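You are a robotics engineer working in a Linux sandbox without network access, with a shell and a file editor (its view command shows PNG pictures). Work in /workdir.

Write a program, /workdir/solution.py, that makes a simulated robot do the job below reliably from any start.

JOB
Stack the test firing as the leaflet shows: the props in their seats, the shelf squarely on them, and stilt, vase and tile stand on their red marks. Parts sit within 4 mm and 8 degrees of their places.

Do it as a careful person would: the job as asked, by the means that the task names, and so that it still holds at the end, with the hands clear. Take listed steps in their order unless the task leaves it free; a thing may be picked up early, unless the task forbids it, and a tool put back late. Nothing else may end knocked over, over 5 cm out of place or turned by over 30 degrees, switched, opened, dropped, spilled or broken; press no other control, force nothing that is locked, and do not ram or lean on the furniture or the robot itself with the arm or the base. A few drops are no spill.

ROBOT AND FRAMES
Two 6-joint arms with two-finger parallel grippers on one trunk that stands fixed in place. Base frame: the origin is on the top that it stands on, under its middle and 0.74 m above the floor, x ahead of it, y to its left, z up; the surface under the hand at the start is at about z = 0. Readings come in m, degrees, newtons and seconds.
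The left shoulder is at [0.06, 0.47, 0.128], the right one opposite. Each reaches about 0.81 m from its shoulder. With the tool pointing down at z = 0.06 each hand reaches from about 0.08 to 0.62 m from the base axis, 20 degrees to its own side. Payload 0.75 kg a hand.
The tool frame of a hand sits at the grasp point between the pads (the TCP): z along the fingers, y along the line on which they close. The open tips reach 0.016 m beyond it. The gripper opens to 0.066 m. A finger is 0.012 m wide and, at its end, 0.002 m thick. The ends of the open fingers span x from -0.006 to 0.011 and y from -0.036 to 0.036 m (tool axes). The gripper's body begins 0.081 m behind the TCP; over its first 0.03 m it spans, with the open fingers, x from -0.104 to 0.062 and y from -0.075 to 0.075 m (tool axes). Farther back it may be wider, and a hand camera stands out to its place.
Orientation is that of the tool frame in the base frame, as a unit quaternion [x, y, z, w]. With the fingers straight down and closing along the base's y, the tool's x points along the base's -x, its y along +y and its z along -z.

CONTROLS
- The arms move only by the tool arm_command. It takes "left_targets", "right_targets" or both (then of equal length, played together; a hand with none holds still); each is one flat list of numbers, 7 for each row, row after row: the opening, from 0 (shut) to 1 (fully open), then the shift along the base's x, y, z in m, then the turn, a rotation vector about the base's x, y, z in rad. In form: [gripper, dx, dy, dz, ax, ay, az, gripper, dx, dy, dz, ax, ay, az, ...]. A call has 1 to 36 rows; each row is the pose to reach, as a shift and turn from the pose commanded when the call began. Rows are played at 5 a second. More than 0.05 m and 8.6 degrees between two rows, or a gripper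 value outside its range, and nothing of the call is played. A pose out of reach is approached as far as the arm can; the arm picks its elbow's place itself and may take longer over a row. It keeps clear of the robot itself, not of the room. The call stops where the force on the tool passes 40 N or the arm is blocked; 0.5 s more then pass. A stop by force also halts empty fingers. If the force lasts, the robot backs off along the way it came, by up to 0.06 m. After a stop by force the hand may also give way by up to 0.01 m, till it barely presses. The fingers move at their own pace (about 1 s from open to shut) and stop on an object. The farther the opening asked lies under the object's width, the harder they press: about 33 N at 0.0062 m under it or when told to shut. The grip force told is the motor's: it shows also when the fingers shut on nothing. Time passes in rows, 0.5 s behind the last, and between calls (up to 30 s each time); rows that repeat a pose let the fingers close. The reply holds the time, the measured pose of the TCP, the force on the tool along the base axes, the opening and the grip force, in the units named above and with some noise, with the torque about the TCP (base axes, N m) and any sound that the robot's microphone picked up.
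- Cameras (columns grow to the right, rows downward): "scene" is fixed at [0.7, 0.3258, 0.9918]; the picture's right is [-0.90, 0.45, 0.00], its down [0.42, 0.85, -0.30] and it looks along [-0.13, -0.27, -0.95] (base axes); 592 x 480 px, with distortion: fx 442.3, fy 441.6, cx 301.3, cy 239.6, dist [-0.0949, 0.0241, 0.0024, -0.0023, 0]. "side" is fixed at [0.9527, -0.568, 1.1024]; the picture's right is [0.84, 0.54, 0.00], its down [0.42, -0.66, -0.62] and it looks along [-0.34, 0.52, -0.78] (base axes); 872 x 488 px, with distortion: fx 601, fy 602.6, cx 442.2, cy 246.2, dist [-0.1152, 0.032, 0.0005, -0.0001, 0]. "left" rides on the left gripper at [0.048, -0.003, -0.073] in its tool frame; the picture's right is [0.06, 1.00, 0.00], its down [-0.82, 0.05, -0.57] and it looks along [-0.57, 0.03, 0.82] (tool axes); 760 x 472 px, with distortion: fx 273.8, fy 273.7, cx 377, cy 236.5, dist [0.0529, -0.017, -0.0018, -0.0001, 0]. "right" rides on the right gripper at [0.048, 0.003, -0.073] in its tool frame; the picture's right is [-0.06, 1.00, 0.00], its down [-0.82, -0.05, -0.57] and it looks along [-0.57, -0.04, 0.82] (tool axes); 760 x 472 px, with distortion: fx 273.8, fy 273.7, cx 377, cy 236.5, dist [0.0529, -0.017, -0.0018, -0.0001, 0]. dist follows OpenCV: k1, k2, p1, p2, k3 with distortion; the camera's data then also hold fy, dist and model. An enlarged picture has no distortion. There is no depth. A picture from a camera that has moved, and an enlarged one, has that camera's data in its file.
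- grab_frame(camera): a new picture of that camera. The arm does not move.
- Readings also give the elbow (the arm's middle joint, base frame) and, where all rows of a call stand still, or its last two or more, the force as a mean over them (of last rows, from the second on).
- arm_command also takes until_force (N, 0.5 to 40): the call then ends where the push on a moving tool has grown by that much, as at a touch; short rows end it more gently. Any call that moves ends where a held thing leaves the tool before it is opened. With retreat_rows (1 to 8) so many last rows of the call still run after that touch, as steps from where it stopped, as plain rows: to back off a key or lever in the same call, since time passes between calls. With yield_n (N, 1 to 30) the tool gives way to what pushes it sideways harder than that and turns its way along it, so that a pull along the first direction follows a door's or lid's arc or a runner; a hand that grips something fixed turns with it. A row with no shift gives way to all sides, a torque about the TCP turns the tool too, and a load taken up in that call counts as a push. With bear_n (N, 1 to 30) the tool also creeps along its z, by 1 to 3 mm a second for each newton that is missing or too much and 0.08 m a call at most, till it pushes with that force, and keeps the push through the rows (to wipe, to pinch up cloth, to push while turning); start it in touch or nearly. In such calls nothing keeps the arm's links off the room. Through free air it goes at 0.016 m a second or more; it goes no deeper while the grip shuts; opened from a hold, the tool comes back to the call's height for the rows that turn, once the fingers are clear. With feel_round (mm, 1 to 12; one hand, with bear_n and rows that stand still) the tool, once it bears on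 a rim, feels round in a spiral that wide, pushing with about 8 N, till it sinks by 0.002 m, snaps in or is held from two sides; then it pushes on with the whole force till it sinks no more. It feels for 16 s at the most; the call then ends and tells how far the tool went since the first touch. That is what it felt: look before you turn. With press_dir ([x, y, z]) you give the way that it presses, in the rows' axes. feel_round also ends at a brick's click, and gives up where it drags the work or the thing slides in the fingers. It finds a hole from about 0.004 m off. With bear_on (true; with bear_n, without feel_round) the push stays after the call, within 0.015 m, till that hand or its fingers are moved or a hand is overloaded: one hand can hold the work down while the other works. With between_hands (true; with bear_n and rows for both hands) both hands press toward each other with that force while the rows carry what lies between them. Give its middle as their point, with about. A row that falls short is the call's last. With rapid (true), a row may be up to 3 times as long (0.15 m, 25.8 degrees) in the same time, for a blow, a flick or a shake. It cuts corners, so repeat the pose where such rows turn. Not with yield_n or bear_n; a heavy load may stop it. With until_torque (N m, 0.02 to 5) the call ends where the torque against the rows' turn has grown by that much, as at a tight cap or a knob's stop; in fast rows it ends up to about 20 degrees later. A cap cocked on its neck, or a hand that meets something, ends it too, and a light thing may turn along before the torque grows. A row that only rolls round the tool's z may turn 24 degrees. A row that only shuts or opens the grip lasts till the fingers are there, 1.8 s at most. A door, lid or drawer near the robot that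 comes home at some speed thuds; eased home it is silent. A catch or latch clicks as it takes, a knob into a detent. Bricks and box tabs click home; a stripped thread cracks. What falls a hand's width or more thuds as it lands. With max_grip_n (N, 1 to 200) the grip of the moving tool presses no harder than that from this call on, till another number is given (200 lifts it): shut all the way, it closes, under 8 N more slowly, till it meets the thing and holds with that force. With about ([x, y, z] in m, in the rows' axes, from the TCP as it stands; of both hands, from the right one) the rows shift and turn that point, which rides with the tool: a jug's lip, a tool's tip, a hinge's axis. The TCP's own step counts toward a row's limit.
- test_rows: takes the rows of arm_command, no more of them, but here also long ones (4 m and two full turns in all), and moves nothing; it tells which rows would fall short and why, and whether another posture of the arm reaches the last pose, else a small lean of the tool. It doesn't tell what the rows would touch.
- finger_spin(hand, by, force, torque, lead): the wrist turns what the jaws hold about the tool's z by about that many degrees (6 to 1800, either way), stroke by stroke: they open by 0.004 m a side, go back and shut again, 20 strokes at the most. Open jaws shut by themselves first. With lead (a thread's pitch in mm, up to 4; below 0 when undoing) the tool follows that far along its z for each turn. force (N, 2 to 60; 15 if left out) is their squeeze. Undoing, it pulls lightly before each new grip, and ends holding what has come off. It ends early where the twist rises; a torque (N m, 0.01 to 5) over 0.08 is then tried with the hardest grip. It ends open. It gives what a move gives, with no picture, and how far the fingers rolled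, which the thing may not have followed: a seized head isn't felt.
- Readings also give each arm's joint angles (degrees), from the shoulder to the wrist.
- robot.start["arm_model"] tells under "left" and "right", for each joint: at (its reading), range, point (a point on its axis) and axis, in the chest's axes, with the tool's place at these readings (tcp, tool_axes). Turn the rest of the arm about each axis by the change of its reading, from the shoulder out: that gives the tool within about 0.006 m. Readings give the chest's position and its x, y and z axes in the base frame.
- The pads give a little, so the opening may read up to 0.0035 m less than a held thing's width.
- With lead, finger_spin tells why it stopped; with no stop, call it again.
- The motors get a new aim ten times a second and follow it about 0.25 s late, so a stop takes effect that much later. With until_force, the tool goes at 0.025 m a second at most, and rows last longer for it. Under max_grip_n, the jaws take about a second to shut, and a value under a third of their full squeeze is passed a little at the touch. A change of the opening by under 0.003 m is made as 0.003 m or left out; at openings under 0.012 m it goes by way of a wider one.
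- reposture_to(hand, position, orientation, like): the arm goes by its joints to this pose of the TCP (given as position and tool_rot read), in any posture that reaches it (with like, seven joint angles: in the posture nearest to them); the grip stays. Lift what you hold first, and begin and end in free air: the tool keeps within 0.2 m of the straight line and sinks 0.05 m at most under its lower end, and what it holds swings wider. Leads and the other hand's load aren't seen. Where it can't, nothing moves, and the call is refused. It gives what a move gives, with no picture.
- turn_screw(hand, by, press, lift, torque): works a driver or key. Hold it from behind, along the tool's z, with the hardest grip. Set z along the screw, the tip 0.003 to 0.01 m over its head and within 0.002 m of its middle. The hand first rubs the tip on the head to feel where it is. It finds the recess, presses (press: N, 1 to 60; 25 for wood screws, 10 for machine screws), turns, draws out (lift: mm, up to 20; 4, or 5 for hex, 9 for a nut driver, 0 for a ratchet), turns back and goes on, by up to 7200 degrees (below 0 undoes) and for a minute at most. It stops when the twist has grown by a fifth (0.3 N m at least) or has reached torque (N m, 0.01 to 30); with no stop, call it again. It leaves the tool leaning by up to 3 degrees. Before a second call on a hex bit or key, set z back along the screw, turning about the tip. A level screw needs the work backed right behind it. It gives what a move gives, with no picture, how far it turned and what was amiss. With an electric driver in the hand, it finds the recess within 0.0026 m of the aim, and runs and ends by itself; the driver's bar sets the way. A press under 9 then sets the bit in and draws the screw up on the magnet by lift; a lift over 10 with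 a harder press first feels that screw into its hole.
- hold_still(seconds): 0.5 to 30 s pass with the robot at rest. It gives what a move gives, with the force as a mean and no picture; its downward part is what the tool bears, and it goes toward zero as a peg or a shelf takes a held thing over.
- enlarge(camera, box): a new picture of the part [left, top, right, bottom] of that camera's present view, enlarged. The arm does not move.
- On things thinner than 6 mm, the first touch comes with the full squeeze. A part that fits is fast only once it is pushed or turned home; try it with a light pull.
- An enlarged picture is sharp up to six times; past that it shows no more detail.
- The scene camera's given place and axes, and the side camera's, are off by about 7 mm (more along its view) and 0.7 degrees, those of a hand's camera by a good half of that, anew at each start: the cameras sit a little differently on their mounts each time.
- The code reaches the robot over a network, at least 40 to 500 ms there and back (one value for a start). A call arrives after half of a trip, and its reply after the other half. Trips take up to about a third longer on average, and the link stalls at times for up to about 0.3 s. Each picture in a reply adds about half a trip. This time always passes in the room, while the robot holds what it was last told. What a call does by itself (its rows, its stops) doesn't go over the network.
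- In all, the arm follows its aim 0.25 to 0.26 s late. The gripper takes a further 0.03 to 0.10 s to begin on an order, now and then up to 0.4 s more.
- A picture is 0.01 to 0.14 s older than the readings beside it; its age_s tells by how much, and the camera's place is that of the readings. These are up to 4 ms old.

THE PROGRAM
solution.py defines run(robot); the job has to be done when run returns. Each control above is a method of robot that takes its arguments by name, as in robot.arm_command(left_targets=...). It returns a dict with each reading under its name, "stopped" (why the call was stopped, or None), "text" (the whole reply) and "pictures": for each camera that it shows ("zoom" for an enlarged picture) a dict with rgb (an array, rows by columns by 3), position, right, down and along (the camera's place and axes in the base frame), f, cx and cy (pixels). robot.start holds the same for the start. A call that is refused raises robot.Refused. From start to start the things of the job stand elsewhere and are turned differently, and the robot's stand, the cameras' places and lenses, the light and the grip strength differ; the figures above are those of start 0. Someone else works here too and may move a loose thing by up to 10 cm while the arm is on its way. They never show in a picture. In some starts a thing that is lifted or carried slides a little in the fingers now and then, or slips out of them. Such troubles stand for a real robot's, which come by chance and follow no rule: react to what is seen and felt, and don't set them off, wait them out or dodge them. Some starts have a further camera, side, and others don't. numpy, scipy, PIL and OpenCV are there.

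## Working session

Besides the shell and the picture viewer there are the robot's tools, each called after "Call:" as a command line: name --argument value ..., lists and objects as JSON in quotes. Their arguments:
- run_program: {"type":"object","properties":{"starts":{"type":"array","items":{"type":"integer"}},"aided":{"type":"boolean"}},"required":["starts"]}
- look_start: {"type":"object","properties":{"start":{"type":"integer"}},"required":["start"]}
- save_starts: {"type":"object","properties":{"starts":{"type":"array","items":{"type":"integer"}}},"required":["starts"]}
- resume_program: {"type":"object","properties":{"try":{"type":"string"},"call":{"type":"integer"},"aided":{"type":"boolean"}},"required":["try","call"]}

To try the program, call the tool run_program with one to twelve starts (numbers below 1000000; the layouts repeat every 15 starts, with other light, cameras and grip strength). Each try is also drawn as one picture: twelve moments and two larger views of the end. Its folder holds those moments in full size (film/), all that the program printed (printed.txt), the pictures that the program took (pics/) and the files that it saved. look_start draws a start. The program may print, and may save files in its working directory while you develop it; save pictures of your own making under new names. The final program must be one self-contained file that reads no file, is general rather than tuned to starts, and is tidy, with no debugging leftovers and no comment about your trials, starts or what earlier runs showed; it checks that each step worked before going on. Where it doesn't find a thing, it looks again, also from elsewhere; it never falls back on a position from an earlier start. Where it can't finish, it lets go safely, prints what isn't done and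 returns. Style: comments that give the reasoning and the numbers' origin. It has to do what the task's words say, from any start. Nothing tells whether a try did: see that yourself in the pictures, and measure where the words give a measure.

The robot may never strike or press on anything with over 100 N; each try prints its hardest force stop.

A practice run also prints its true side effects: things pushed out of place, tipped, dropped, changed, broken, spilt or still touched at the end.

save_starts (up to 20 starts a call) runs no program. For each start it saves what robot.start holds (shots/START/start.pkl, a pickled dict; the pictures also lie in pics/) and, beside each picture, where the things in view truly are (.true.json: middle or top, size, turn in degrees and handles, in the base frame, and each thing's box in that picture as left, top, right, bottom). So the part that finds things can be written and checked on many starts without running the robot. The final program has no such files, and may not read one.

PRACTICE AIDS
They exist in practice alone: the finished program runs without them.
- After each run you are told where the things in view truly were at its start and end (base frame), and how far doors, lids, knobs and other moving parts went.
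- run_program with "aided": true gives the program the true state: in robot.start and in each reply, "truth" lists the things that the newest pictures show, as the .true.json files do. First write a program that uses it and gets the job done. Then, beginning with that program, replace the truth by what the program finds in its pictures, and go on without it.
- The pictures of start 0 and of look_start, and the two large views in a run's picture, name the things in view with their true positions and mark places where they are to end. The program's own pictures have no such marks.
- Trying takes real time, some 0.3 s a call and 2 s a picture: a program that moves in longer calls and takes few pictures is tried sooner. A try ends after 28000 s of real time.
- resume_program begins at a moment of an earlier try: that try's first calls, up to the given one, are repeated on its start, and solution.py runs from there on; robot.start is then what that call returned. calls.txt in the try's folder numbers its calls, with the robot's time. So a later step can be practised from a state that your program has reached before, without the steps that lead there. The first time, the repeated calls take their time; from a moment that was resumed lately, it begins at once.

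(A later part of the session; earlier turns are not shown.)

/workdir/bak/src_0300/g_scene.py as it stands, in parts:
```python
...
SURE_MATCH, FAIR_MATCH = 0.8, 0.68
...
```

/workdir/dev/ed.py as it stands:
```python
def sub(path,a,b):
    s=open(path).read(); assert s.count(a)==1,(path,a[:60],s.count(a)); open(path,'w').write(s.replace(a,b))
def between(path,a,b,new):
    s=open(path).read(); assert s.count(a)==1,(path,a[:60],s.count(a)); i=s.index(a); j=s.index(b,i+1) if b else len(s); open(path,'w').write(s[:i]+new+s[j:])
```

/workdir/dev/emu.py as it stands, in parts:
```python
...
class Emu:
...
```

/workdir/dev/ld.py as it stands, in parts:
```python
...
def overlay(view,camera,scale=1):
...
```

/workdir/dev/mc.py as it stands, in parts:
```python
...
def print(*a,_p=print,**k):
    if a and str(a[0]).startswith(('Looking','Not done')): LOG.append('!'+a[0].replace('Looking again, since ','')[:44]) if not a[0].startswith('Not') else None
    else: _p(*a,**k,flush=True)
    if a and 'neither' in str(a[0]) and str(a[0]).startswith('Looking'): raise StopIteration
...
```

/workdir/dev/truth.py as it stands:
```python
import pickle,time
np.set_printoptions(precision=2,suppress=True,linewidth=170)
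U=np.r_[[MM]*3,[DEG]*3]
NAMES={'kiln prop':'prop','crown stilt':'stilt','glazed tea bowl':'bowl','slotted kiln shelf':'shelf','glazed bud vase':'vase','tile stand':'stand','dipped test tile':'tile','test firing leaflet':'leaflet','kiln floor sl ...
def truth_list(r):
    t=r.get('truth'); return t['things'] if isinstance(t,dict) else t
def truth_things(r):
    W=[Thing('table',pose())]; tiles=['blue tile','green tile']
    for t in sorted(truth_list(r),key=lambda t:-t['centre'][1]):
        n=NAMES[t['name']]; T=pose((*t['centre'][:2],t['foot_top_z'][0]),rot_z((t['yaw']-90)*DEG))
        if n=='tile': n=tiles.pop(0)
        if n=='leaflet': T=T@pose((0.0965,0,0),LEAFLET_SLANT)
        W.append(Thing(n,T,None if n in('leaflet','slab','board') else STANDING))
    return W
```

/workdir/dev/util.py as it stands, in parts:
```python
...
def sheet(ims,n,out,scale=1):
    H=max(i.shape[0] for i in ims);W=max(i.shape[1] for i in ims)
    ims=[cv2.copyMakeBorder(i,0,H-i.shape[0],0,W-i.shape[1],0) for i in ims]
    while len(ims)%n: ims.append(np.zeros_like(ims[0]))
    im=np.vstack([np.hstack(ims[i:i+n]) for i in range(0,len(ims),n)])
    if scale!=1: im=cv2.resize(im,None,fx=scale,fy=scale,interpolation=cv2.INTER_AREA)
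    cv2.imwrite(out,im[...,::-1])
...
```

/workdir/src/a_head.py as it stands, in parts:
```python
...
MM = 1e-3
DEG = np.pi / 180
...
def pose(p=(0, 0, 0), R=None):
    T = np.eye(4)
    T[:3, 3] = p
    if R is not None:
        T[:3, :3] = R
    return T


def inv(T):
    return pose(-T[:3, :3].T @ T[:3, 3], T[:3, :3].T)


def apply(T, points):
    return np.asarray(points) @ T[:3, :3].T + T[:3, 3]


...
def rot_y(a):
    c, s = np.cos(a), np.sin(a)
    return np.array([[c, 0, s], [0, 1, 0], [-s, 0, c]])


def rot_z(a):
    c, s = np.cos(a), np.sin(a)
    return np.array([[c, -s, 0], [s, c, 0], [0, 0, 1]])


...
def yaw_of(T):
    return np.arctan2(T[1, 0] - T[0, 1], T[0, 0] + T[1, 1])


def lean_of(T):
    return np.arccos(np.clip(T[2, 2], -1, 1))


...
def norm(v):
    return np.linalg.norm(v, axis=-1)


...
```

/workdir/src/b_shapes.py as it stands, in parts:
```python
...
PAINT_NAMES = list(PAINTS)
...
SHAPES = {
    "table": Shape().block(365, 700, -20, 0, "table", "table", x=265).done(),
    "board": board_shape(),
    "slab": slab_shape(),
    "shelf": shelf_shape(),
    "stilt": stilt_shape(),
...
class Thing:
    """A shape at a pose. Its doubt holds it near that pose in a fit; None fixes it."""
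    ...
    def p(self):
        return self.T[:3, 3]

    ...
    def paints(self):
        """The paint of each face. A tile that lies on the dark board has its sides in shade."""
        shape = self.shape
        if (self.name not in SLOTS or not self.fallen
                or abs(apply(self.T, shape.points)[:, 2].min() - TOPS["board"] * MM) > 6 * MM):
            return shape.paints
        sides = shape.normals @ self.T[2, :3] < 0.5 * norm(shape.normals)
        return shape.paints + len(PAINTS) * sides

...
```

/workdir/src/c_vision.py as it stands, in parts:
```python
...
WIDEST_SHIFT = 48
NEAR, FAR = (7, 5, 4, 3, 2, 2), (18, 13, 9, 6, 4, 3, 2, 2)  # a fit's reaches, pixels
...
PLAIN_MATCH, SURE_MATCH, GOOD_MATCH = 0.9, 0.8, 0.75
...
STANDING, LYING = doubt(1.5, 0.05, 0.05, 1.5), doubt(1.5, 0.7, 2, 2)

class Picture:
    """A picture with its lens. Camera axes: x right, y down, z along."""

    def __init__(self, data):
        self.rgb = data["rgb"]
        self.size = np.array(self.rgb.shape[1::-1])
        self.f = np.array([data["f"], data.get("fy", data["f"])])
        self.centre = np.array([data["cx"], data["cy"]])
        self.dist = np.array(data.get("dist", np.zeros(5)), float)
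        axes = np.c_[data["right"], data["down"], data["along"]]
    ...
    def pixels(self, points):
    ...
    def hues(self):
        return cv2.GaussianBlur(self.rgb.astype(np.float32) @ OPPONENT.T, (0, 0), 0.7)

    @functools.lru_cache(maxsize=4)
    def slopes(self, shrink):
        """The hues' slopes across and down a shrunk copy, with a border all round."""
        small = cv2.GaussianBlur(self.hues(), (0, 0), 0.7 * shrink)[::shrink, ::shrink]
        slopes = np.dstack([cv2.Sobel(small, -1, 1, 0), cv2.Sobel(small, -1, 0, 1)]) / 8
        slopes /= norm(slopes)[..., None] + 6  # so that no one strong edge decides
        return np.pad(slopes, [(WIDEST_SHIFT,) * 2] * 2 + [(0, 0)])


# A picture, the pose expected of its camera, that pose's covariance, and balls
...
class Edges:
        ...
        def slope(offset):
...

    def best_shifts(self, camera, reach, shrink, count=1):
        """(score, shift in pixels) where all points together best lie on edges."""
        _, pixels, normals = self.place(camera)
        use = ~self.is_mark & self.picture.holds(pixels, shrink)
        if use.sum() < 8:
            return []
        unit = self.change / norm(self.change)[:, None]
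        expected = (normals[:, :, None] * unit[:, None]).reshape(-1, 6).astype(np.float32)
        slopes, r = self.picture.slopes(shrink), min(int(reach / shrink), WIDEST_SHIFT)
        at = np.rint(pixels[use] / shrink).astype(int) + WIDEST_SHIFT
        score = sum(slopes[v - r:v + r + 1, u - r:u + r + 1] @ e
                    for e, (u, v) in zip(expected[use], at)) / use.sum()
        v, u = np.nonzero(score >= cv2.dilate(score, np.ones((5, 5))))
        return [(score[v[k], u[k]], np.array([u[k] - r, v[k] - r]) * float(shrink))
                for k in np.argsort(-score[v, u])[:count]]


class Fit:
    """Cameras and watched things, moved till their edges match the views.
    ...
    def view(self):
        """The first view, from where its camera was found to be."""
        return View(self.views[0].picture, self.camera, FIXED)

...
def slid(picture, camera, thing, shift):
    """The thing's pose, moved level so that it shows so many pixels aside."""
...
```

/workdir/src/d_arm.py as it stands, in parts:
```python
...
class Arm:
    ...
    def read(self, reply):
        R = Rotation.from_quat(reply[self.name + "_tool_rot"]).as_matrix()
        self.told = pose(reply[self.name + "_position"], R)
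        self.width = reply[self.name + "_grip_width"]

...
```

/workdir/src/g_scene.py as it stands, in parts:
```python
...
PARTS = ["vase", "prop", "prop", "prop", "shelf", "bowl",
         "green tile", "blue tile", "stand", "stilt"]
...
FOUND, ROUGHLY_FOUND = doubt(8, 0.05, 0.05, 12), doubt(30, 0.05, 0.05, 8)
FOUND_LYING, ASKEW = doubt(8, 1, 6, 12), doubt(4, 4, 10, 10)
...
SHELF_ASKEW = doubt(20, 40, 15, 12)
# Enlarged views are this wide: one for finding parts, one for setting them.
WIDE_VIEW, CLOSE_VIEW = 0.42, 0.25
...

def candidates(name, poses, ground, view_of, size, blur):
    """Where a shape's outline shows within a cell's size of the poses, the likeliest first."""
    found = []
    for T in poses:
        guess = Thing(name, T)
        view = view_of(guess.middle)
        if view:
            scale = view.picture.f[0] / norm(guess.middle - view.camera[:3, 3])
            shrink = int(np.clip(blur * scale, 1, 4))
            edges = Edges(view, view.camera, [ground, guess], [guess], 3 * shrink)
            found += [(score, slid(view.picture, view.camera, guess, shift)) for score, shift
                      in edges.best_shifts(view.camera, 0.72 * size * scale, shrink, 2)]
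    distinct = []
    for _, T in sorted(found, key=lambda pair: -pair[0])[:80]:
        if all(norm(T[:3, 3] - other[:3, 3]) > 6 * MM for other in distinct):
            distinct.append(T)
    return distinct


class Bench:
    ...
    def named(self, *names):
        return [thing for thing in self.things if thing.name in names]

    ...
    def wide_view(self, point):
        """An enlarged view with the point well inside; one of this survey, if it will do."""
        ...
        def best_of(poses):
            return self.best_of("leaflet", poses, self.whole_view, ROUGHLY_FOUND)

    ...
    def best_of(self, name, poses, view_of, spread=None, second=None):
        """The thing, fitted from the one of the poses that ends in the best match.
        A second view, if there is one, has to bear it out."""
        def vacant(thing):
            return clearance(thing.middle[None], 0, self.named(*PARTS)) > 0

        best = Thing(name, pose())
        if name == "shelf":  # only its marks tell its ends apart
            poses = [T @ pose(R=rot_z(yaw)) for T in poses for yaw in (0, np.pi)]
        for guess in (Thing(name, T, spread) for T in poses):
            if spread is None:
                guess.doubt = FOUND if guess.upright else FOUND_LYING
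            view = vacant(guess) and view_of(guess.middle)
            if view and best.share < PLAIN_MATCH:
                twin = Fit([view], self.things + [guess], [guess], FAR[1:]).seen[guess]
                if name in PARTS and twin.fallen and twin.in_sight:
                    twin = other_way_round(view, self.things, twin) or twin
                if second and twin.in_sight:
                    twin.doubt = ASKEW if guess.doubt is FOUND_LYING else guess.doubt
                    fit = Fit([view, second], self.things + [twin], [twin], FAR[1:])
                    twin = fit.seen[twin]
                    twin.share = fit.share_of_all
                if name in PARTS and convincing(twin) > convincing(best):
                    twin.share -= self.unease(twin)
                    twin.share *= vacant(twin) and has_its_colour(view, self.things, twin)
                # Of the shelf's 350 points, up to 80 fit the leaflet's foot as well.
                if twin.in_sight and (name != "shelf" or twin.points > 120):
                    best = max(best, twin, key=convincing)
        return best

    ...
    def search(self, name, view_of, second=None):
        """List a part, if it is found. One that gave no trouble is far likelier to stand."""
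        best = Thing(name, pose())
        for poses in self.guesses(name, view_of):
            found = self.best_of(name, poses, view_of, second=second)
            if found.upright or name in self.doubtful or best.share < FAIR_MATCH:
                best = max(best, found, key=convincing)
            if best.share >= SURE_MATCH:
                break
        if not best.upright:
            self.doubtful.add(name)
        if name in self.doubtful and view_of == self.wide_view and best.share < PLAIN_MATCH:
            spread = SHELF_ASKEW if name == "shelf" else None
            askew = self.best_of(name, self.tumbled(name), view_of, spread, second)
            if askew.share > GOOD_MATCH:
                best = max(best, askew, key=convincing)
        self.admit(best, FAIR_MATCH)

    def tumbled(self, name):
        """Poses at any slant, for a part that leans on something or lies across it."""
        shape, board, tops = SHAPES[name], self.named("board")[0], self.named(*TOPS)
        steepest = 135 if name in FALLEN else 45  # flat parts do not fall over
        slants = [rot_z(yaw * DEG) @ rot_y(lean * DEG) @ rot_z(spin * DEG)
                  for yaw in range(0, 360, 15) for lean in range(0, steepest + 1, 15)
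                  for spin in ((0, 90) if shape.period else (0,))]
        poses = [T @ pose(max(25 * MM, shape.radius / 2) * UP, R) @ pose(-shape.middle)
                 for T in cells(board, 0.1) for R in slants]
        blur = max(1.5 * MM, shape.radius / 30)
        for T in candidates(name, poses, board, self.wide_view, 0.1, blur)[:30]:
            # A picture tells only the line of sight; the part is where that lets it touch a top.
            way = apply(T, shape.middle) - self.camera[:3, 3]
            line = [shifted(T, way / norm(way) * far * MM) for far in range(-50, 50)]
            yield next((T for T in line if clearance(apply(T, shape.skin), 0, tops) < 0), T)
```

View /workdir/v/a.png

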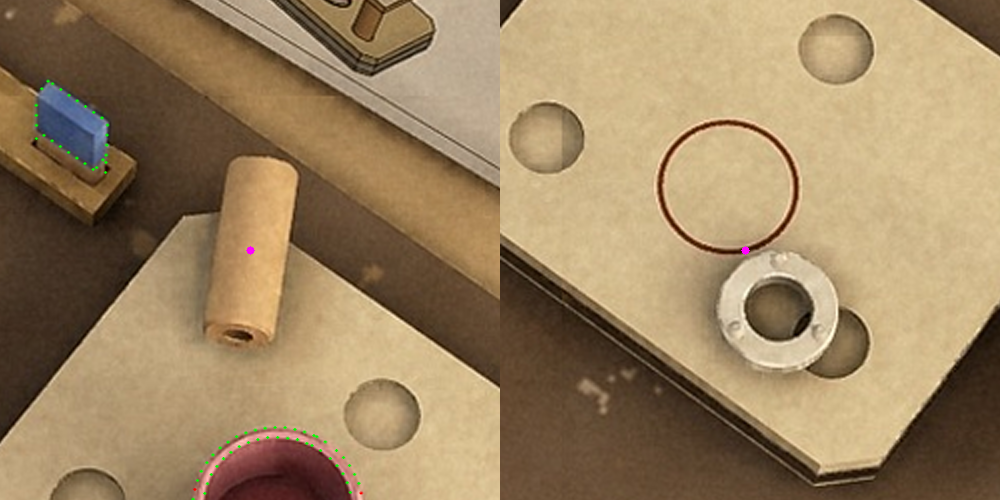

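View /workdir/v/b.png

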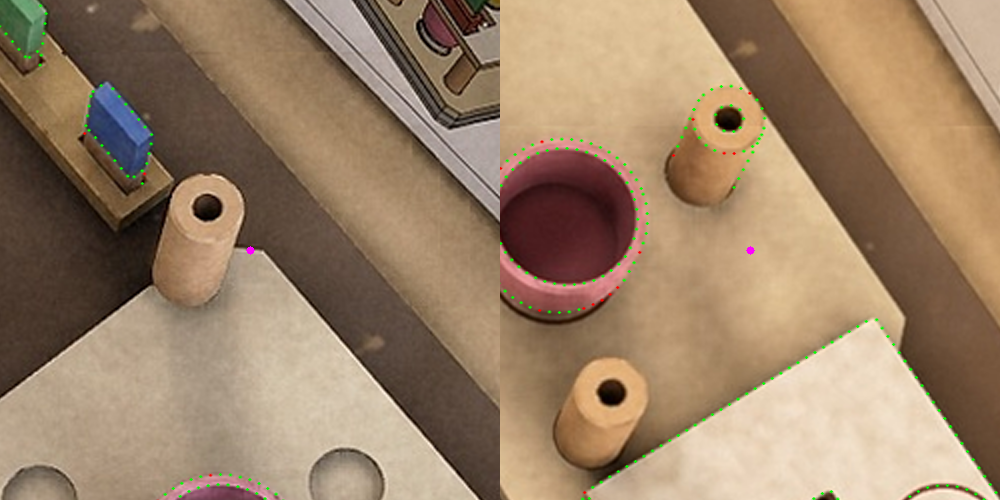

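```bash
cd /workdir; export OMP_NUM_THREADS=1; cp -r src bak/src_043b; python - <<'EOF'
import sys; sys.path.insert(0,'dev')
from ed import *
sub('src/c_vision.py','''        """The hues' slopes across and down a shrunk copy, with a border all round."""
        small = cv2.GaussianBlur(self.hues(), (0, 0), 0.7 * shrink)[::shrink, ::shrink]
        slopes = np.dstack([cv2.Sobel(small, -1, 1, 0), cv2.Sobel(small, -1, 0, 1)]) / 8
        slopes /= norm(slopes)[..., None] + 6  # so that no one strong edge decides
''','''        """The hues' slopes across and down a shrunk copy, with a border all round."""
        small = cv2.GaussianBlur(self.hues(), (0, 0), 0.7 * shrink)[::shrink, ::shrink]
        slopes = np.dstack([cv2.Sobel(small, -1, 1, 0), cv2.Sobel(small, -1, 0, 1)]) / 8
        slopes /= norm(slopes)[..., None] + 6  # so that no one strong edge decides
        if not signed:
            slopes = doubled(slopes[..., :3], slopes[..., 3:])
''')
sub('src/c_vision.py','def slopes(self, shrink):','def slopes(self, shrink, signed):')
sub('src/c_vision.py','''class Picture:
''','''def doubled(across, down):
    """Slopes with their angle doubled: an edge is then the same whichever side is brighter."""
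    both = np.stack([(across ** 2 - down ** 2).sum(-1), (2 * across * down).sum(-1)], -1)
    return both / np.sqrt(norm(both) + 1e-9)[..., None]


class Picture:
''')
sub('src/c_vision.py','def best_shifts(self, camera, reach, shrink, count=1):','def best_shifts(self, camera, reach, shrink, count=1, signed=True):')
sub('src/c_vision.py','''        expected = (normals[:, :, None] * unit[:, None]).reshape(-1, 6).astype(np.float32)
        slopes, r = self.picture.slopes(shrink), min(int(reach / shrink), WIDEST_SHIFT)
''','''        slope = (normals[:, :, None] * unit[:, None]).astype(np.float32)
        expected = slope.reshape(-1, 6) if signed else doubled(slope[:, 0], slope[:, 1])
        slopes, r = self.picture.slopes(shrink, signed), min(int(reach / shrink), WIDEST_SHIFT)
''')
sub('src/g_scene.py','def candidates(name, poses, ground, view_of, size, blur):','def candidates(name, poses, ground, view_of, size, blur, signed=True):')
sub('src/g_scene.py','''            found += [(score, slid(view.picture, view.camera, guess, shift)) for score, shift
                      in edges.best_shifts(view.camera, 0.72 * size * scale, shrink, 2)]
''','''            found += [(score, slid(view.picture, view.camera, guess, shift)) for score, shift
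                      in edges.best_shifts(view.camera, 0.72 * size * scale, shrink, 2, signed)]
''')
sub('src/g_scene.py','def tumbled(self, name):','def tumbled(self, name, signed=True):')
sub('src/g_scene.py','self.wide_view, 0.1, blur)[:30]','self.wide_view, 0.1, blur, signed)[:30]')
EOF
sed -i "s/batches=list(b.guesses(name,b.wide_view))+.*/batches=[list(b.tumbled(name,False))] if os.environ.get('TUM') else list(b.guesses(name,b.wide_view))/" dev/t66.py
(TUM=1 OUT=v/a.png timeout 550 python dev/t66.py 043_start11:6:prop:371:20:54 043_start11:1:stilt:481:131:49 > /tmp/o1.txt 2>&1 &  TUM=1 OUT=v/b.png timeout 550 python dev/t66.py 043_start2:4:prop:380:-5:74 043_start5:9:prop:477:152:70 > /tmp/o2.txt 2>&1; wait); cut -c1-200 /tmp/o1.txt /tmp/o2.txt; cat /tmp/cases.txt
```

```text
043_start11:6:prop:371:20:54 listed [('vase', [386.0, -199.0, 47.0], 0), ('prop', [477.0, 151.0, 70.0], 0), ('prop', [540.0, -205.0, 44.0], 0), ('shelf', [400.0, 325.0, 47.0], 0), ('bowl', [454.0, 89.
 batch 0 / 1 rank 3 d 1 lean 90 -> 56 0.68 [371.02  19.52  53.27] lean 91 yaw -152 un 0.01 col True sight True
 batch 0 / 1 rank 5 d 8 lean 75 -> 58 0.57 [373.9   21.09  60.27] lean 76 yaw -152 un 0.20 col True sight True
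 batch 0 / 1 rank 7 d 20 lean 135 -> 55 0.55 [375.07  21.41  71.8 ] lean 136 yaw 23 un 0.21 col True sight True
 batch 0 / 1 rank 12 d 4 lean 105 -> 50 0.66 [370.38  20.18  56.93] lean 106 yaw -150 un 0.02 col True sight True
 batch 0 / 1 rank 14 d 15 lean 120 -> 58 0.55 [373.93  20.93  67.15] lean 121 yaw 25 un 0.23 col True sight True
cpu 28
043_start11:1:stilt:481:131:49 listed [('vase', [385.0, -199.0, 47.0], 0), ('prop', [540.0, -81.0, 44.0], 0), ('prop', [528.0, -143.0, 44.0], 0), ('prop', [540.0, -205.0, 44.0], 0), ('shelf', [400.0, 
 batch 0 / 1 rank 0 d 1 lean 0 -> 101 0.73 [480.86 131.41  48.48] lean 0 yaw -82 un 0.00 col True sight True
cpu 26
043_start2:4:prop:380:-5:74 listed [('vase', [386.0, -198.0, 47.0], 0), ('prop', [528.0, -143.0, 44.0], 0), ('prop', [540.0, -204.0, 44.0], 0), ('shelf', [400.0, 325.0, 47.0], 0), ('green tile', [371.
 batch 0 / 1 rank 1 d 4 lean 15 -> 49 0.63 [378.1   -7.76  76.03] lean 13 yaw 45 un 0.00 col True sight True
 batch 0 / 1 rank 2 d 1 lean 0 -> 56 0.84 [382.63  -4.26  73.99] lean 0 yaw 150 un 0.00 col True sight True
cpu 28
043_start5:9:prop:477:152:70 listed [('vase', [385.0, -200.0, 47.0], 0), ('bowl', [454.0, 89.0, 74.0], 0), ('green tile', [370.0, -120.0, 42.0], 0), ('blue tile', [370.0, -60.0, 42.0], 0), ('stand', [
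 batch 0 / 1 rank 0 d 8 lean 15 -> 43 0.79 [471.02 146.53  75.42] lean 16 yaw 45 un 0.00 col True sight True
 batch 0 / 1 rank 1 d 4 lean 0 -> 52 0.40 [477.82 151.9   73.68] lean 0 yaw 60 un 0.00 col True sight False
 batch 0 / 1 rank 3 d 10 lean 15 -> 43 0.70 [469.98 148.93  75.5 ] lean 15 yaw 15 un 0.00 col True sight True
 batch 0 / 1 rank 10 d 8 lean 15 -> 49 0.61 [475.   144.61  75.6 ] lean 15 yaw 75 un 0.00 col True sight True
 batch 0 / 1 rank 13 d 13 lean 15 -> 51 0.59 [472.15 155.94  81.52] lean 14 yaw -30 un 0.20 col True sight True
 batch 0 / 1 rank 14 d 9 lean 15 -> 48 0.60 [469.76 152.34  75.57] lean 15 yaw 0 un 0.00 col True sight True
cpu 25
041_start11:2:14
041_start11:4:27
041_start12:5:31
041_start12:11:77
041_start2:2:14
041_start2:7:44
041_start2:14:74
041_start3:3:22
041_start3:7:47
041_start3:12:91
041_start5:1:9
041_start5:5:40
041_start5:13:65
041_start9:2:14
041_start9:5:37
041_start9:8:57
041_start9:12:89
```

```bash
cd /workdir; export OMP_NUM_THREADS=1; cat > dev/t67.py <<'EOF'
# RUN:survey:name:x:y:z:lean:yaw - fit from a given pose and draw
exec(open('/workdir/dev/ld.py').read()); exec(open('/workdir/dev/emu.py').read()); ims=[]
for a in sys.argv[1:]:
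    run,k,name,*p=a.split(':'); p=np.array(p,float); rec=pickle.load(open(f'/workdir/runs/{run}/scenes.pkl','rb'))[int(k)]
    b=Bench(Emu(rec)); b.camera=rec['camera']; b.things=[Thing(n,T.copy(),STANDING if n in PARTS else None) for n,T in rec['after']]; b.whole=Picture(b.robot.pic)
    M=pose((0.435,0.09,0.012))@inv(b.named('slab')[0].T)
    def show(t): return f"{t.points} {t.share:.2f} {apply(M,t.middle)*1000} lean {lean_of(t.T)/DEG:.0f} yaw {yaw_of(M@t.T)/DEG:.0f}"
    b.things=[t for t in b.things if not (t.name==name and norm(apply(M,t.middle)*1000-p[:3])<20)]
    T=inv(M)@pose(p[:3]*MM,rot_z(p[4]*DEG)@rot_y(p[3]*DEG))@pose(-SHAPES[name].middle)
    g=Thing(name,T); g.doubt=FOUND if g.upright else FOUND_LYING; v=b.wide_view(g.middle); f=Fit([v],b.things+[g],[g],FAR[1:]); t=f.seen[g]; print(a,show(t))
    im=overlay(f.edges[0],v.camera,4); c=(v.picture.pixels(apply(inv(v.camera),t.middle))*4).astype(int)
    l,t=np.clip(c-250,0,np.array(im.shape[1::-1])-500); ims.append(im[t:t+500,l:l+500])
sheet(ims,2,os.environ.get('OUT','/workdir/v/a.png'))
EOF
python dev/t67.py 043_start11:6:prop:371:20:54:90:-152 043_start11:1:stilt:481:131:49:0:-82 043_start2:4:prop:382.6:-4:74:0:0 043_start5:9:prop:471:146.5:75:15:-135
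```

```text
043_start11:6:prop:371:20:54:90:-152 55 0.65 [371.16  19.58  53.51] lean 91 yaw -152
043_start11:1:stilt:481:131:49:0:-82 101 0.73 [481.   131.47  49.  ] lean 0 yaw -84
043_start2:4:prop:382.6:-4:74:0:0 54 0.85 [382.6   -4.26  74.  ] lean 0 yaw 0
043_start5:9:prop:471:146.5:75:15:-135 57 0.25 [474.24 146.64  74.68] lean 17 yaw -135
```

View /workdir/v/a.png

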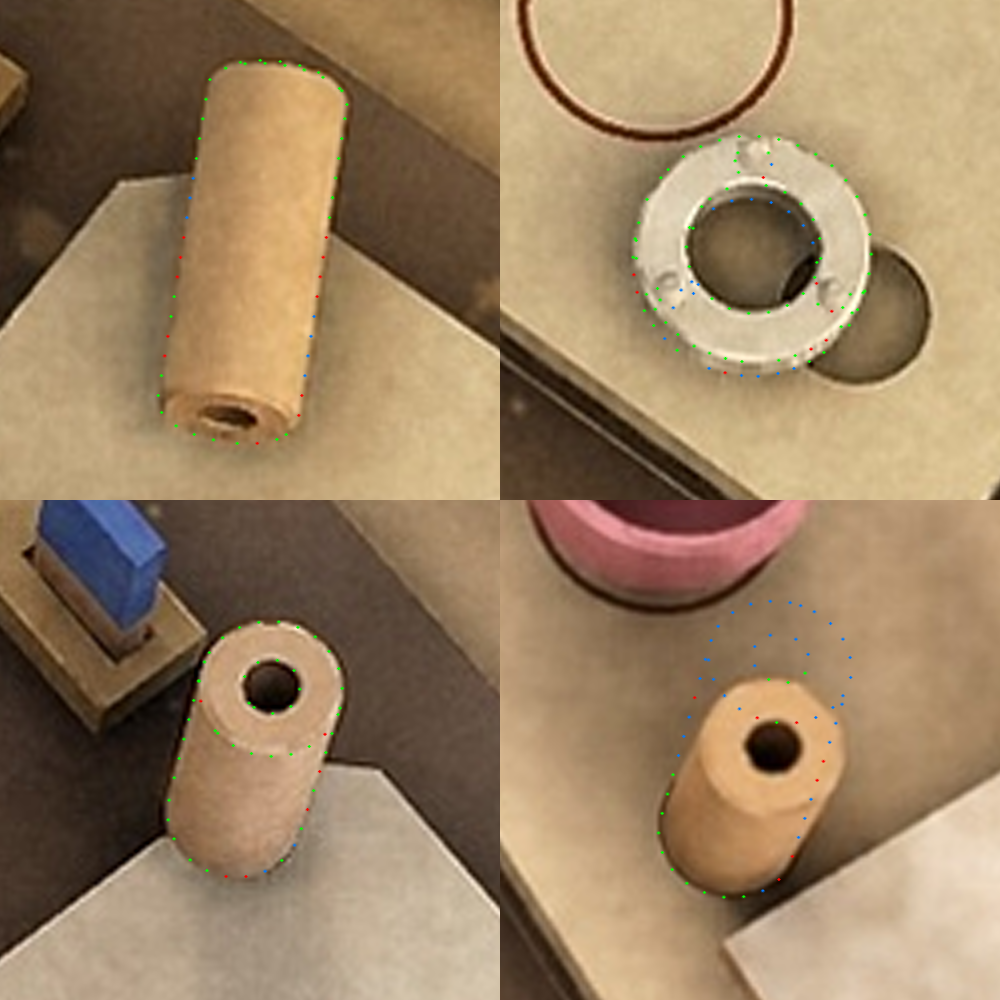

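```bash
cd /workdir; export OMP_NUM_THREADS=1; cat dev/t60.py; cat src/h_job.py
```

```text
# RUN:survey:look - the two-view search, with every fit that it makes
exec(open('/workdir/dev/ld.py').read()); exec(open('/workdir/dev/emu.py').read()); ims=[]
for a in sys.argv[1:]:
    run,k,l=a.split(':'); rec=pickle.load(open(f'/workdir/runs/{run}/scenes.pkl','rb'))[int(k)]
    b=Bench(Emu(rec)); b.camera=rec['camera']; b.things=[Thing(n,T.copy(),STANDING if n in PARTS else None) for n,T in rec['things']]
    b.whole=Picture(b.robot.pic); name=b.missing[0]; b.doubtful={name}; M=pose((0.435,0.09,0.012))@inv(b.named('slab')[0].T); t0=time.process_time()
    h,fit=replay(looks(run)[int(l)]); second=fit.view._replace(cov=doubt(0.7,0.7,0.05,0.05))
    tr=[(x['centre'],x['tilt'],x['yaw']) for x in rec['truth'] or [] if NAMES[x['name']]==name.split()[-1]]
    def show(t): return f"{t.points} {t.share:.2f} {apply(M,t.middle)*1000} lean {lean_of(t.T)/DEG:.0f} z {t.T[:3,2]} x {t.T[:3,0]}"
    if os.environ.get('V'):
        _b=b.best_of
        def bo(name,poses,*x,**k):
            poses=list(poses); r=sorted([(i,_b(name,[T],*x,**k)) for i,T in enumerate(poses)],key=lambda p:-p[1].share)
            for i,t in r[:3]:
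                if t.share: print('    ',len(poses),i,show(t))
            return _b(name,poses,*x,**k)
        b.best_of=bo
    b.search(name,b.wide_view,second)
    for t in b.named(name)[-1:]:
        c=min(tr,key=lambda x:norm(x[0]-apply(M,t.middle)))
        print(a,name,'err %.1f'%(norm(c[0]-apply(M,t.middle))/MM),'lean %.0f'%(lean_of(t.T)/DEG),c,'cpu %.0f'%(time.process_time()-t0),flush=True)
        for v in (b.wide_view(t.middle),second):
            e=Edges(v,v.camera,b.things,[t]); e.search(v.camera,3); u,w=(v.picture.pixels(apply(inv(v.camera),t.middle))*3).astype(int)
            ims.append(overlay(e,v.camera,3)[max(w-150,0):w+150,max(u-150,0):u+150])
    if not b.named(name): print(a,name,'NOT FOUND',tr)
if ims: sheet(ims,4,os.environ.get('OUT','/workdir/v/a.png'))
# ---------------------------------------------------------------------------
# Carrying a part from one place to another.
# ---------------------------------------------------------------------------
LET_GO = doubt(2, 1.5, 2.5, 2.5)  # how far a part may move as the fingers open
LEVEL = np.array([1, 1, 0, 1, 1, 1])  # leaves the height out of a step
SHALLOW = 6 * MM  # a recess less deep than this is within the doubt of a seen height
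RIM_ASIDE = 7 * MM  # well beyond the 2 mm from which a prop's bevel leads it in
# If a part misses its recess though it looks well aimed, the aim itself is a little off.
WAYS_ASIDE = np.array([(0, 1), (0, -1), (1, 0), (-1, 0)])
ASIDES = np.r_[np.zeros((3, 2)), 1.2 * WAYS_ASIDE, 2.2 * WAYS_ASIDE] * MM


def rested(thing, goal):
    """The thing's pose at the goal's height and lean, turned as near to it as looks the same."""
    period = thing.shape.period
    off = wrap(yaw_of(thing.T @ inv(goal)), period) if period else 0
    return pose((*thing.p[:2], goal[2, 3]), rot_z(off) @ goal[:3, :3])


class Carry:
    """One part's trip in one hand. Goals are functions, as they move with what is seen.

    A wary carry is given up as soon as any other part is missed at its place.
    """

    def __init__(self, trip, wary):
        self.trip, self.wary = trip, wary
        self.hand, self.thing, self.grip = trip.hand, trip.thing, trip.grip
        self.bench, self.start = self.hand.bench, trip.thing.T

    def run(self, goal, proper=None):
        """Carry the part to its goal, or failing that, back to where it was."""
        def as_held(place):
            return place and (lambda: place() @ self.trip.put @ inv(self.trip.take))

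        try:
            self.take()
            self.put(as_held(goal), as_held(proper))
        except Trouble:
            self.hand.failures[self.grip.key] += 1
            if not (self.hand.held or self.wary and self.thing.upright):
                self.bench.doubtful.add(self.thing.name)
            self.give_back()
            raise

    @property
    def gripping(self):
        # The pads give, and a round part that has slid is held short of its widest.
        return 0.75 * self.grip.width - 1.5 * MM < self.hand.width < self.grip.width + 3 * MM

    def check_grip(self):
        if not self.gripping:
            raise Trouble(f"the {self.thing.name} is not between the fingers")

    def check_others(self):
        for other in self.bench.named(*PARTS):
            if self.wary and other.gone and not (other.rides or self.bench.covered(other)):
                raise Trouble(f"the {other.name} is not where it was")

    # -- Taking -------------------------------------------------------------
    def take(self):
        hand, thing, grip = self.hand, self.thing, self.grip

        def target(back):
            return backed(thing.T @ self.trip.take @ grip.T, back)

        def look():
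            view = hand.look(thing).view
            if thing.fallen:
                others = self.bench.besides(thing) + hand.fingers(hand.tool)
                thing.T = (other_way_round(view, others, thing) or thing).T
            if not thing.upright and size_of(step_between(self.start, thing.T)) > 7 * MM:
                raise Trouble(f"the {thing.name} lies otherwise than it seemed")
            if not thing.in_sight:
                raise Trouble(f"the {thing.name} is not where it was")
            self.check_others()

        hand.set_fingers(grip.opening)
        near = hand.joints_for(target(STAND_OFF))
        if hand.safe_lift(near) > 15 * MM:
            hand.travel(hand.raised(near, hand.safe_lift(near)))
            hand.look()
            self.check_others()
        hand.travel(hand.joints_for(target(STAND_OFF)))
        look()
        if strain(hand, [target(0), shifted(target(0), HOVER * UP)]) == np.inf:
            raise Trouble(f"the {thing.name} is farther off than the {hand.name} arm reckoned")
        hand.close_in(target(STAND_OFF), 3 * MM)
        way_back = hand.tool
        try:
            hand.close_in(target(12 * MM), 2 * MM)
            look()
            hand.close_in(target(0), 1.2 * MM)
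            hand.set_fingers(0)
            self.check_grip()
            # The fingers have centred it. It still rests on its top, which fixes its pose best.
            across = hand.tool[:3, 1] * (1, 1, 0)
            thing.T = shifted(thing.T, across * (across @ (hand.tool - target(0))[:3, 3]))
            look()
        except Trouble:
            hand.set_fingers(grip.opening)
            hand.slide(way_back)
            raise
        self.start = thing.T
        hand.hold(thing)
        hand.slide(shifted(hand.tool, HOVER * UP))
        self.check_grip()

    # -- Putting ------------------------------------------------------------
    def over(self, goal, height):
        """The tool's pose that holds the part at a height over a goal."""
        return shifted(goal(), height * UP) @ inv(self.hand.grasp)

    def miss(self, goal):
        """Look, and tell how far the held part is from a goal."""
        self.check_grip()
        self.hand.look(from_above=True)
        self.check_others()
        return step_between(goal(), self.thing.T)

    def lower(self, goal, aim, enough, aside=(0, 0)):
        """Go down toward a height. Press on while the part is too high and still yields."""
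        hand, heights = self.hand, []
        hand.slide(shifted(self.over(goal, aim), (*aside, 0)), 4 * MM, free=False)
        for count in range(3):
            heights.append((hand.tool @ hand.grasp)[2, 3] - goal()[2, 3])
            if heights[-1] < enough or count == 2 and heights[-2] - heights[-1] < 0.5 * MM:
                return
            hand.press(2.5 * MM)

    def line_up(self, goal, depth):
        """Hover well aimed. Each try ends with a way down, so the joints' friction is alike."""
        for _ in range(6):
            self.hand.slide(self.over(goal, depth + 7 * MM))
            if size_of(self.miss(goal) * LEVEL) < 1.5 * MM:
                return
            self.hand.slide(self.over(goal, depth + 15 * MM))
        raise Trouble(f"the {self.thing.name} cannot be lined up with its place")

    def touch_down(self, goal, depth):
        """Lower the part again and again, till it is seen to be at its place or in its recess.

        A prop that is let go on the rim of its seat falls over, and its height is
        seen too roughly to tell. So it first touches the rim on purpose, and counts
        as seated only when both it and the hand have come clearly lower than there.
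        """
        hand, lead, shallow = self.hand, np.zeros(2), 0 < depth < SHALLOW
        aim = -2.5 * MM if depth < SHALLOW else depth - 4 * MM

        def touch(enough, aside):
            self.lower(goal, aim, enough, aside)
            return self.miss(goal), np.array([hand.tool[2, 3], self.thing.p[2]])

        for count, aside in enumerate(ASIDES * (depth > 0)):
            if shallow and count % 4 == 0:
                _, on_rim = touch(np.inf, RIM_ASIDE * hand.tool[:2, 1])
                hand.slide(self.over(goal, depth + 15 * MM))
            self.line_up(goal, depth)
            miss, heights = touch(max(aim, 0) + 1 * MM, aside + lead)
            if shallow:
                done = miss[2] < 0.6 * depth < (on_rim - heights).min()
            elif depth:
                done = miss[2] < depth - 3 * MM
            else:
                done = miss[2] < 3 * MM and size_of(miss * LEVEL) < (1.3 + 0.3 * count) * MM
            if done:
                return
            lead -= np.clip(0.5 * (miss[:2] - aside), -1 * MM, 1 * MM)
            hand.slide(self.over(goal, depth + 15 * MM))
        raise Trouble(f"the {self.thing.name} does not go to its place")

    def put(self, goal, proper=None):
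        """Set the part at a goal. A bearer that gives way is led back to the `proper` one."""
        hand, depth = self.hand, self.bench.depth_at(goal(), self.thing)
        hand.travel(hand.joints_for(self.over(goal, max(HOVER, depth + 15 * MM))))
        self.miss(goal)
        self.touch_down(goal, depth)
        for _ in range(4 * int(depth >= SHALLOW)):
            # A tile hangs just over its slot's floor, so that it cannot press the stand fast.
            self.lower(proper or goal, 2 * MM, 4.5 * MM)
            self.miss(goal)
            if not proper or norm(step_between(goal(), proper())[:2]) < 1.4 * MM:
                break
        self.let_go(goal())

    def let_go(self, goal):
        hand, thing = self.hand, self.thing
        hand.set_fingers(self.grip.opening)
        hand.hold(None)
        thing.T, thing.doubt = rested(thing, goal), LET_GO
        try:
            hand.slide(backed(hand.tool, STAND_OFF))
            hand.look(thing)
        finally:
            thing.T = rested(thing, goal)
            thing.doubt = STANDING if thing.upright else LYING

    def give_back(self):
        """Free the hand: put the part back, or at least down. One that fell is sought anew."""
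        hand, self.wary = self.hand, False
        for _ in range(2):
            with contextlib.suppress(Trouble):
                if hand.held and self.gripping:
                    hand.slide(shifted(hand.tool, HOVER * UP))
                    self.put(lambda: self.start)
        if hand.held:
            with contextlib.suppress(Trouble):
                if hand.width > 2 * MM:
                    hand.sink_till_touch()
            hand.hold(None)
            self.bench.things.remove(self.thing)
            self.bench.doubtful.add(self.thing.name)
            hand.set_fingers(self.grip.opening)
            hand.slide(backed(hand.tool, STAND_OFF))


# ---------------------------------------------------------------------------
# The job.
# ---------------------------------------------------------------------------
Step = collections.namedtuple("Step", "name bearer place")
# The seat that lies across the bowl from the props is filled first, while the
# other two still leave room for the hand; the same goes for the farther slot.
STEPS = [Step("stilt", "slab", STILT_MARK),
         Step("bowl", "stilt", BOWL_REST),
         *[Step("prop", "slab", SEATS[k]) for k in (2, 0, 1)],
         Step("shelf", "slab", SHELF_REST),
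         Step("vase", "shelf", VASE_MARK),
         Step("stand", "shelf", STAND_MARK),
         *[Step(name, "stand", SLOTS[name]) for name in ("green tile", "blue tile")]]
# The task allows 4 mm and 8 degrees; the pictures may err by a quarter of that.
ALLOWED, AIMED_AT = (4 * MM, 8 * DEG), (2.8 * MM, 6 * DEG)
RELAY_COST = 1.0  # of putting a part down on its way, on top of the two trips
EASY_REACH = 0.55  # from the shoulder, at which a hand can lean all ways
MOST_TRIES = 10  # at any one step
# Points on the board to look at (mm; y toward the hand's own side).
FIRST_SIGHTS = [(-10, 40), (10, 170), (40, 100)]
MORE_SIGHTS = [(-70, 250), (70, 250), (70, 60), (-70, 60)]


class Job:
    def __init__(self, robot):
        self.bench = Bench(robot)
        self.hands = [Hand(robot, name, self.bench) for name in ("left", "right")]
        self.unprepared, self.tries = list(self.hands), collections.Counter()

    def run(self):
        """Look at everything, do the first step that is not done, and so on."""
        step = None
        while self.tries[step] < MOST_TRIES:
            try:
                step = None
                self.take_stock()
                step = next(iter(self.steps_left()), None)
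                if not step:
                    return
                self.do(step)
            except Trouble as trouble:
                print(f"Looking again, since {trouble}.")
            self.tries[step] += 1
        with contextlib.suppress(Trouble):
            self.take_stock()
        for step in self.steps_left():
            print(f"Not done: the {step.name} on the {step.bearer}.")

    # -- What is done -------------------------------------------------------
    def goal(self, step):
        return at(self.bench.named(step.bearer)[0], step.place)

    def at_goal(self, step, tolerance=ALLOWED):
        """The part that sits at a step's goal, if there is one."""
        for part in self.bench.named(step.name) if self.bench.named(step.bearer) else []:
            goal = self.goal(step)
            askew = abs(step_between(goal, rested(part, goal))[5])
            if part.upright and norm(part.p - goal[:3, 3]) < tolerance[0] and askew < tolerance[1]:
                return part
        return None

    def steps_left(self):
        """A step is held to the stricter limit at first, and till the next one is done."""
        return [step for step, later in itertools.zip_longest(STEPS, STEPS[1:])
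                for settled in [self.tries[step] >= 4 or later and self.at_goal(later)]
                if not self.at_goal(step, ALLOWED if settled else AIMED_AT)]

    # -- Looking ------------------------------------------------------------
    def take_stock(self):
        for hand in self.hands:
            if norm(hand.q - hand.home) > 0.1:
                hand.travel(hand.home)
        self.bench.survey()
        while self.unprepared:
            hand = self.unprepared[0]
            hand.settle_aim()
            hand.find_mount()
            self.look_round(hand, FIRST_SIGHTS)
            self.unprepared.remove(hand)
        placed = [self.at_goal(step) for step in STEPS]
        for part in self.bench.named(*self.bench.doubtful):
            if part not in placed:
                self.inspect(part)
        self.bench.doubtful &= set(self.bench.missing)

    def inspect(self, part):
        """A part may fit one picture in more than one way, so a hand takes a second."""
        bench = self.bench
        for hand in sorted(self.hands, key=lambda hand: norm(part.p - hand.shoulder)):
            q = lookout(hand, part.middle, bench.things)
            if q is not None:
                hand.travel(q)
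                second = hand.look().view._replace(cov=doubt(0.7, 0.7, 0.05, 0.05))
                hand.travel(hand.home)
                bench.things.remove(part)
                return bench.search(part.name, bench.wide_view, second)

    def look_round(self, hand, sights):
        """From well above, a hand learns its errors and looks for missing parts."""
        bench = self.bench
        for x, y in sights:
            point = at(bench.named("board")[0], (x, -hand.side * y, TOPS["board"]))[:3, 3]
            q = lookout(hand, point, bench.things)
            if q is None:
                continue
            hand.travel(q)
            if hand.mount_share < CLEAR_MATCH:
                hand.find_mount()
            view = hand.look().view
            for name in bench.missing:
                bench.search(name, lambda point: view if shows(view, point) else None)
        hand.travel(hand.home)

    def parts_for(self, step):
        """The parts that a step can use, sought with the hands' cameras too if need be."""
        placed = [self.at_goal(other) for other in STEPS if other != step]
        for hand in [None, *self.hands]:
            if hand:
                self.look_round(hand, MORE_SIGHTS)
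            parts = [part for part in self.bench.named(step.name) if part not in placed]
            if parts:
                return parts
        self.clear_shelf_away()
        raise Trouble(f"the {step.name} is nowhere in sight")

    def clear_shelf_away(self):
        """A shelf that has fallen may hide other parts, so it goes back on its rests."""
        for shelf in self.bench.named("shelf"):
            if all(norm(shelf.p - T[:3, 3]) > 10 * MM for T in self.bench.sites("shelf")):
                _, trip, spot = self.put_by(shelf, self.bench.spots_for(shelf))
                if trip and trip.hand:
                    Carry(trip, wary=False).run(lambda: spot)

    # -- Doing --------------------------------------------------------------
    def do(self, step):
        """Make one trip toward a step: clear the way, bring the part nearer, or put it in place."""
        bench, goal = self.bench, self.goal(step)
        cost, part, trip, spot = self.best_plan(step, goal)
        below = [self.at_goal(earlier) for earlier in STEPS[:STEPS.index(step)]]
        loose = [other for other in bench.named(*PARTS) if other not in below]
        first = first_to_move(part, [part.T, goal], loose)
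        if first is part and cost > HARD_TRIP:
            first = self.crowding(part, goal, loose)
        if first is not part:
            cost, trip, spot = self.put_by(first, self.spots_aside(first, [part.T, goal]))
        if first.fallen and cost > HARD_TRIP:
            cost, trip, spot = min((cost, trip, spot), self.pick_up(first), key=cheapest)
        if cost == np.inf:
            raise Trouble(f"neither hand can move the {first.name} as needed")

        def proper():
            stand = at(bench.named("shelf")[0], STAND_MARK)
            return pose(apply(stand, np.array(step.place) * MM), self.goal(step)[:3, :3])

        carry = Carry(trip, wary=not self.tries[step])
        if spot is not None:
            carry.run(lambda: spot)
        else:
            carry.run(lambda: self.goal(step), proper if step.name in SLOTS else None)

    def best_plan(self, step, goal):
        """(cost, part, trip, spot) of the easiest way to a goal; with no spot, it is one trip."""
        bench, hands, parts = self.bench, self.hands, self.parts_for(step)
        trip = min((best_trip(hands, part, part.T, goal, bench.besides(part)) for part in parts),
                   key=cheapest)
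        cost, part, spot = trip.cost, trip.thing, None
        # A prop's seat leaves the least room for error, so there a hard trip is avoided sooner.
        hard = RELAY_COST if step.name == "prop" else HARD_TRIP
        for near in sorted(parts, key=lambda part: (part.fallen, norm(part.p - goal[:3, 3]))):
            if cost > hard:
                spots, hard = bench.spots_for(near, "board", "slab"), HARD_TRIP
                relay = best_relay(hands, near, spots, goal, bench.besides(near))
                if not part or relay[0] + RELAY_COST < cost:
                    (cost, trip, spot), part = relay, near
        return cost, part, trip, spot

    def put_by(self, part, spots):
        return best_relay(self.hands, part, spots, None, self.bench.besides(part))

    def pick_up(self, part):
        """(cost, trip, spot) to stand a fallen part up. Failing that, it is laid where this
        is easiest: well within an arm's reach, best with its top toward that arm's side."""
        plan = self.put_by(part, self.bench.spots_for(part, "board", "slab"))
        spots = free_spots(part.shape.radius, self.bench.named("board"), self.bench.besides(part))
        for way, yaw in itertools.product(lying(part.name), (90, 0, 180, -90)):
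            if plan[0] == np.inf:
                plan = self.put_by(part, [spun(T, -hand.side * yaw * DEG) @ way
                                          for T in spots for hand in self.hands
                                          if norm(T[:2, 3] - hand.shoulder[:2]) < EASY_REACH])
        return plan

    def crowding(self, part, goal, loose):
        """The loose neighbour that leaves the hand too little room; if none does, the part."""
        def cost(T, *without):
            others = [other for other in self.bench.besides(part) if other not in without]
            return best_trip(self.hands, part, T, T, others).cost

        for T in (part.T, goal):
            now, skin = cost(T), apply(T, part.shape.skin)
            gaps = {other: clearance(skin, 0, [other], 80 * MM) for other in loose}
            for other in sorted(gaps, key=gaps.get) if now > EASY_TRIP else []:
                if (other is not part and gaps[other] < 80 * MM
                        and self.spots_aside(other, [part.T, goal])
                        and cost(T, other) + 2 * RELAY_COST < now):
                    return other
        return part

    def spots_aside(self, part, poses):
        """The spots that take a part farthest from some poses; a hand's width is enough."""
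        def away(T):
            return min(part.shape.radius + 0.08, *(norm((T - other)[:2, 3]) for other in poses))

        spots = self.bench.spots_for(part, "board")
        least = max([away(part.T) + 5 * MM] + [away(T) - 10 * MM for T in spots])
        return [T for T in spots if away(T) >= least]


def first_to_move(part, poses, loose):
    """The part itself, or the topmost loose one that keeps it from leaving or taking the poses."""
    room = np.vstack([apply(shifted(T, lift * UP), part.shape.skin)
                      for T in poses for lift in (3 * MM, HOVER)])
    for other in sorted(loose, key=lambda other: -other.middle[2]):
        if other is not part and clearance(room, 0, [other]) < 0:
            higher = [thing for thing in loose if thing.middle[2] > other.middle[2]]
            return first_to_move(other, [other.T], higher)
    return part


def run(robot):
    Job(robot).run()
```

```bash
cd /workdir; export OMP_NUM_THREADS=1; python - <<'EOF'
import sys; sys.path.insert(0,'dev')
from ed import *
sub('src/b_shapes.py','''        """The paint of each face. A tile that lies on the dark board has its sides in shade."""
        shape = self.shape
''','''        """The paint of each face. The light comes from above, so a prop that lies has its
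        side lit, and a tile that lies on the dark board has its sides in shade."""
        shape = self.shape
        if self.name == "prop" and self.fallen:
            lit, dim = PAINT_NAMES.index("clay"), PAINT_NAMES.index("clay_side")
            return np.select([shape.paints == lit, shape.paints == dim], [dim, lit], shape.paints)
''')
sub('src/g_scene.py','''        if name == "shelf":  # only its marks tell its ends apart
            poses = [T @ pose(R=rot_z(yaw)) for T in poses for yaw in (0, np.pi)]
''','''        poses = [T @ pose(R=rot_z(yaw * DEG)) for T in poses for yaw in LOOK_ALIKE.get(name, [0])]
''')
sub('src/g_scene.py','''# Enlarged views are this wide''','''# Turns that only small things tell apart: the shelf's marks and the stilt's tips.
LOOK_ALIKE = {"shelf": (0, 180), "stilt": range(0, 120, 20)}
# Enlarged views are this wide''')
sub('src/g_scene.py','''        if name in self.doubtful and view_of == self.wide_view and best.share < PLAIN_MATCH:
            spread = SHELF_ASKEW if name == "shelf" else None
            askew = self.best_of(name, self.tumbled(name), view_of, spread, second)
            if askew.share > GOOD_MATCH:
                best = max(best, askew, key=convincing)
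''','''        for signed, enough in ((True, PLAIN_MATCH), (False, SURE_MATCH)):
            if name in self.doubtful and view_of == self.wide_view and best.share < enough:
                spread = SHELF_ASKEW if name == "shelf" else None
                askew = self.best_of(name, self.tumbled(name, signed), view_of, spread, second)
                if askew.share > GOOD_MATCH:
                    best = max(best, askew, key=convincing)
''')
sub('src/g_scene.py','def tumbled(self, name, signed=True):','def tumbled(self, name, signed):')
EOF
python - <<'EOF'
import pickle
for r,k in (('043_start11',1),('043_start11',6),('043_start2',4),('043_start5',9)):
    rec=pickle.load(open(f'/workdir/runs/{r}/scenes.pkl','rb'))[k]
    print(r,k,[(x['name'],x['centre'],x['yaw'],x['tilt']) for x in rec['truth'] if 'prop' in x['name'] or 'stilt' in x['name']])
EOF
(OUT=v/a.png timeout 550 python dev/t65.py 043_start11:6:prop 043_start11:1:stilt > /tmp/o1.txt 2>&1 &  OUT=v/b.png timeout 550 python dev/t65.py 043_start2:4:prop 043_start5:9:prop > /tmp/o2.txt 2>&1; wait); cut -c1-200 /tmp/o1.txt /tmp/o2.txt | grep -v live
```

```text
043_start11 1 [('kiln prop', [0.54, -0.205, 0.044], 90.0, 0), ('kiln prop', [0.528, -0.143, 0.044], 90.0, 0), ('kiln prop', [0.54, -0.081, 0.044], 90.0, 0), ('crown stilt', [0.481, 0.131, 0.049], 5.0, 0)]
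043_start11 6 [('kiln prop', [0.54, -0.205, 0.044], 90.0, 0), ('kiln prop', [0.371, 0.019, 0.054], 118.0, 90), ('kiln prop', [0.477, 0.151, 0.07], 80.0, 0), ('crown stilt', [0.454, 0.089, 0.049], 4.0, 0)]
043_start2 4 [('kiln prop', [0.54, -0.205, 0.044], 90.0, 0), ('kiln prop', [0.528, -0.143, 0.044], 90.0, 0), ('kiln prop', [0.382, -0.005, 0.074], 169.0, 0), ('crown stilt', [0.453, 0.09, 0.049], -31.0, 0)]
043_start5 9 [('kiln prop', [0.477, 0.028, 0.07], 61.0, 0), ('kiln prop', [0.389, 0.09, 0.07], -105.0, 0), ('kiln prop', [0.477, 0.151, 0.07], 126.0, 0), ('crown stilt', [0.453, 0.089, 0.049], 90.0, 0)]
043_start11:6:prop -> 0 0.00 [371.53  19.27  53.63] lean 89 z [-0.9  -0.44  0.02] x [0.02 0.01 1.  ] cpu 35
043_start11:1:stilt -> 0 0.00 [480.99 131.52  49.  ] lean 0 z [-0.  0.  1.] x [-0.93  0.38 -0.  ] cpu 73
043_start2:4:prop -> 0 0.00 [382.63  -4.24  74.  ] lean 0 z [-0. -0.  1.] x [-0.25  0.97 -0.  ] cpu 56
```

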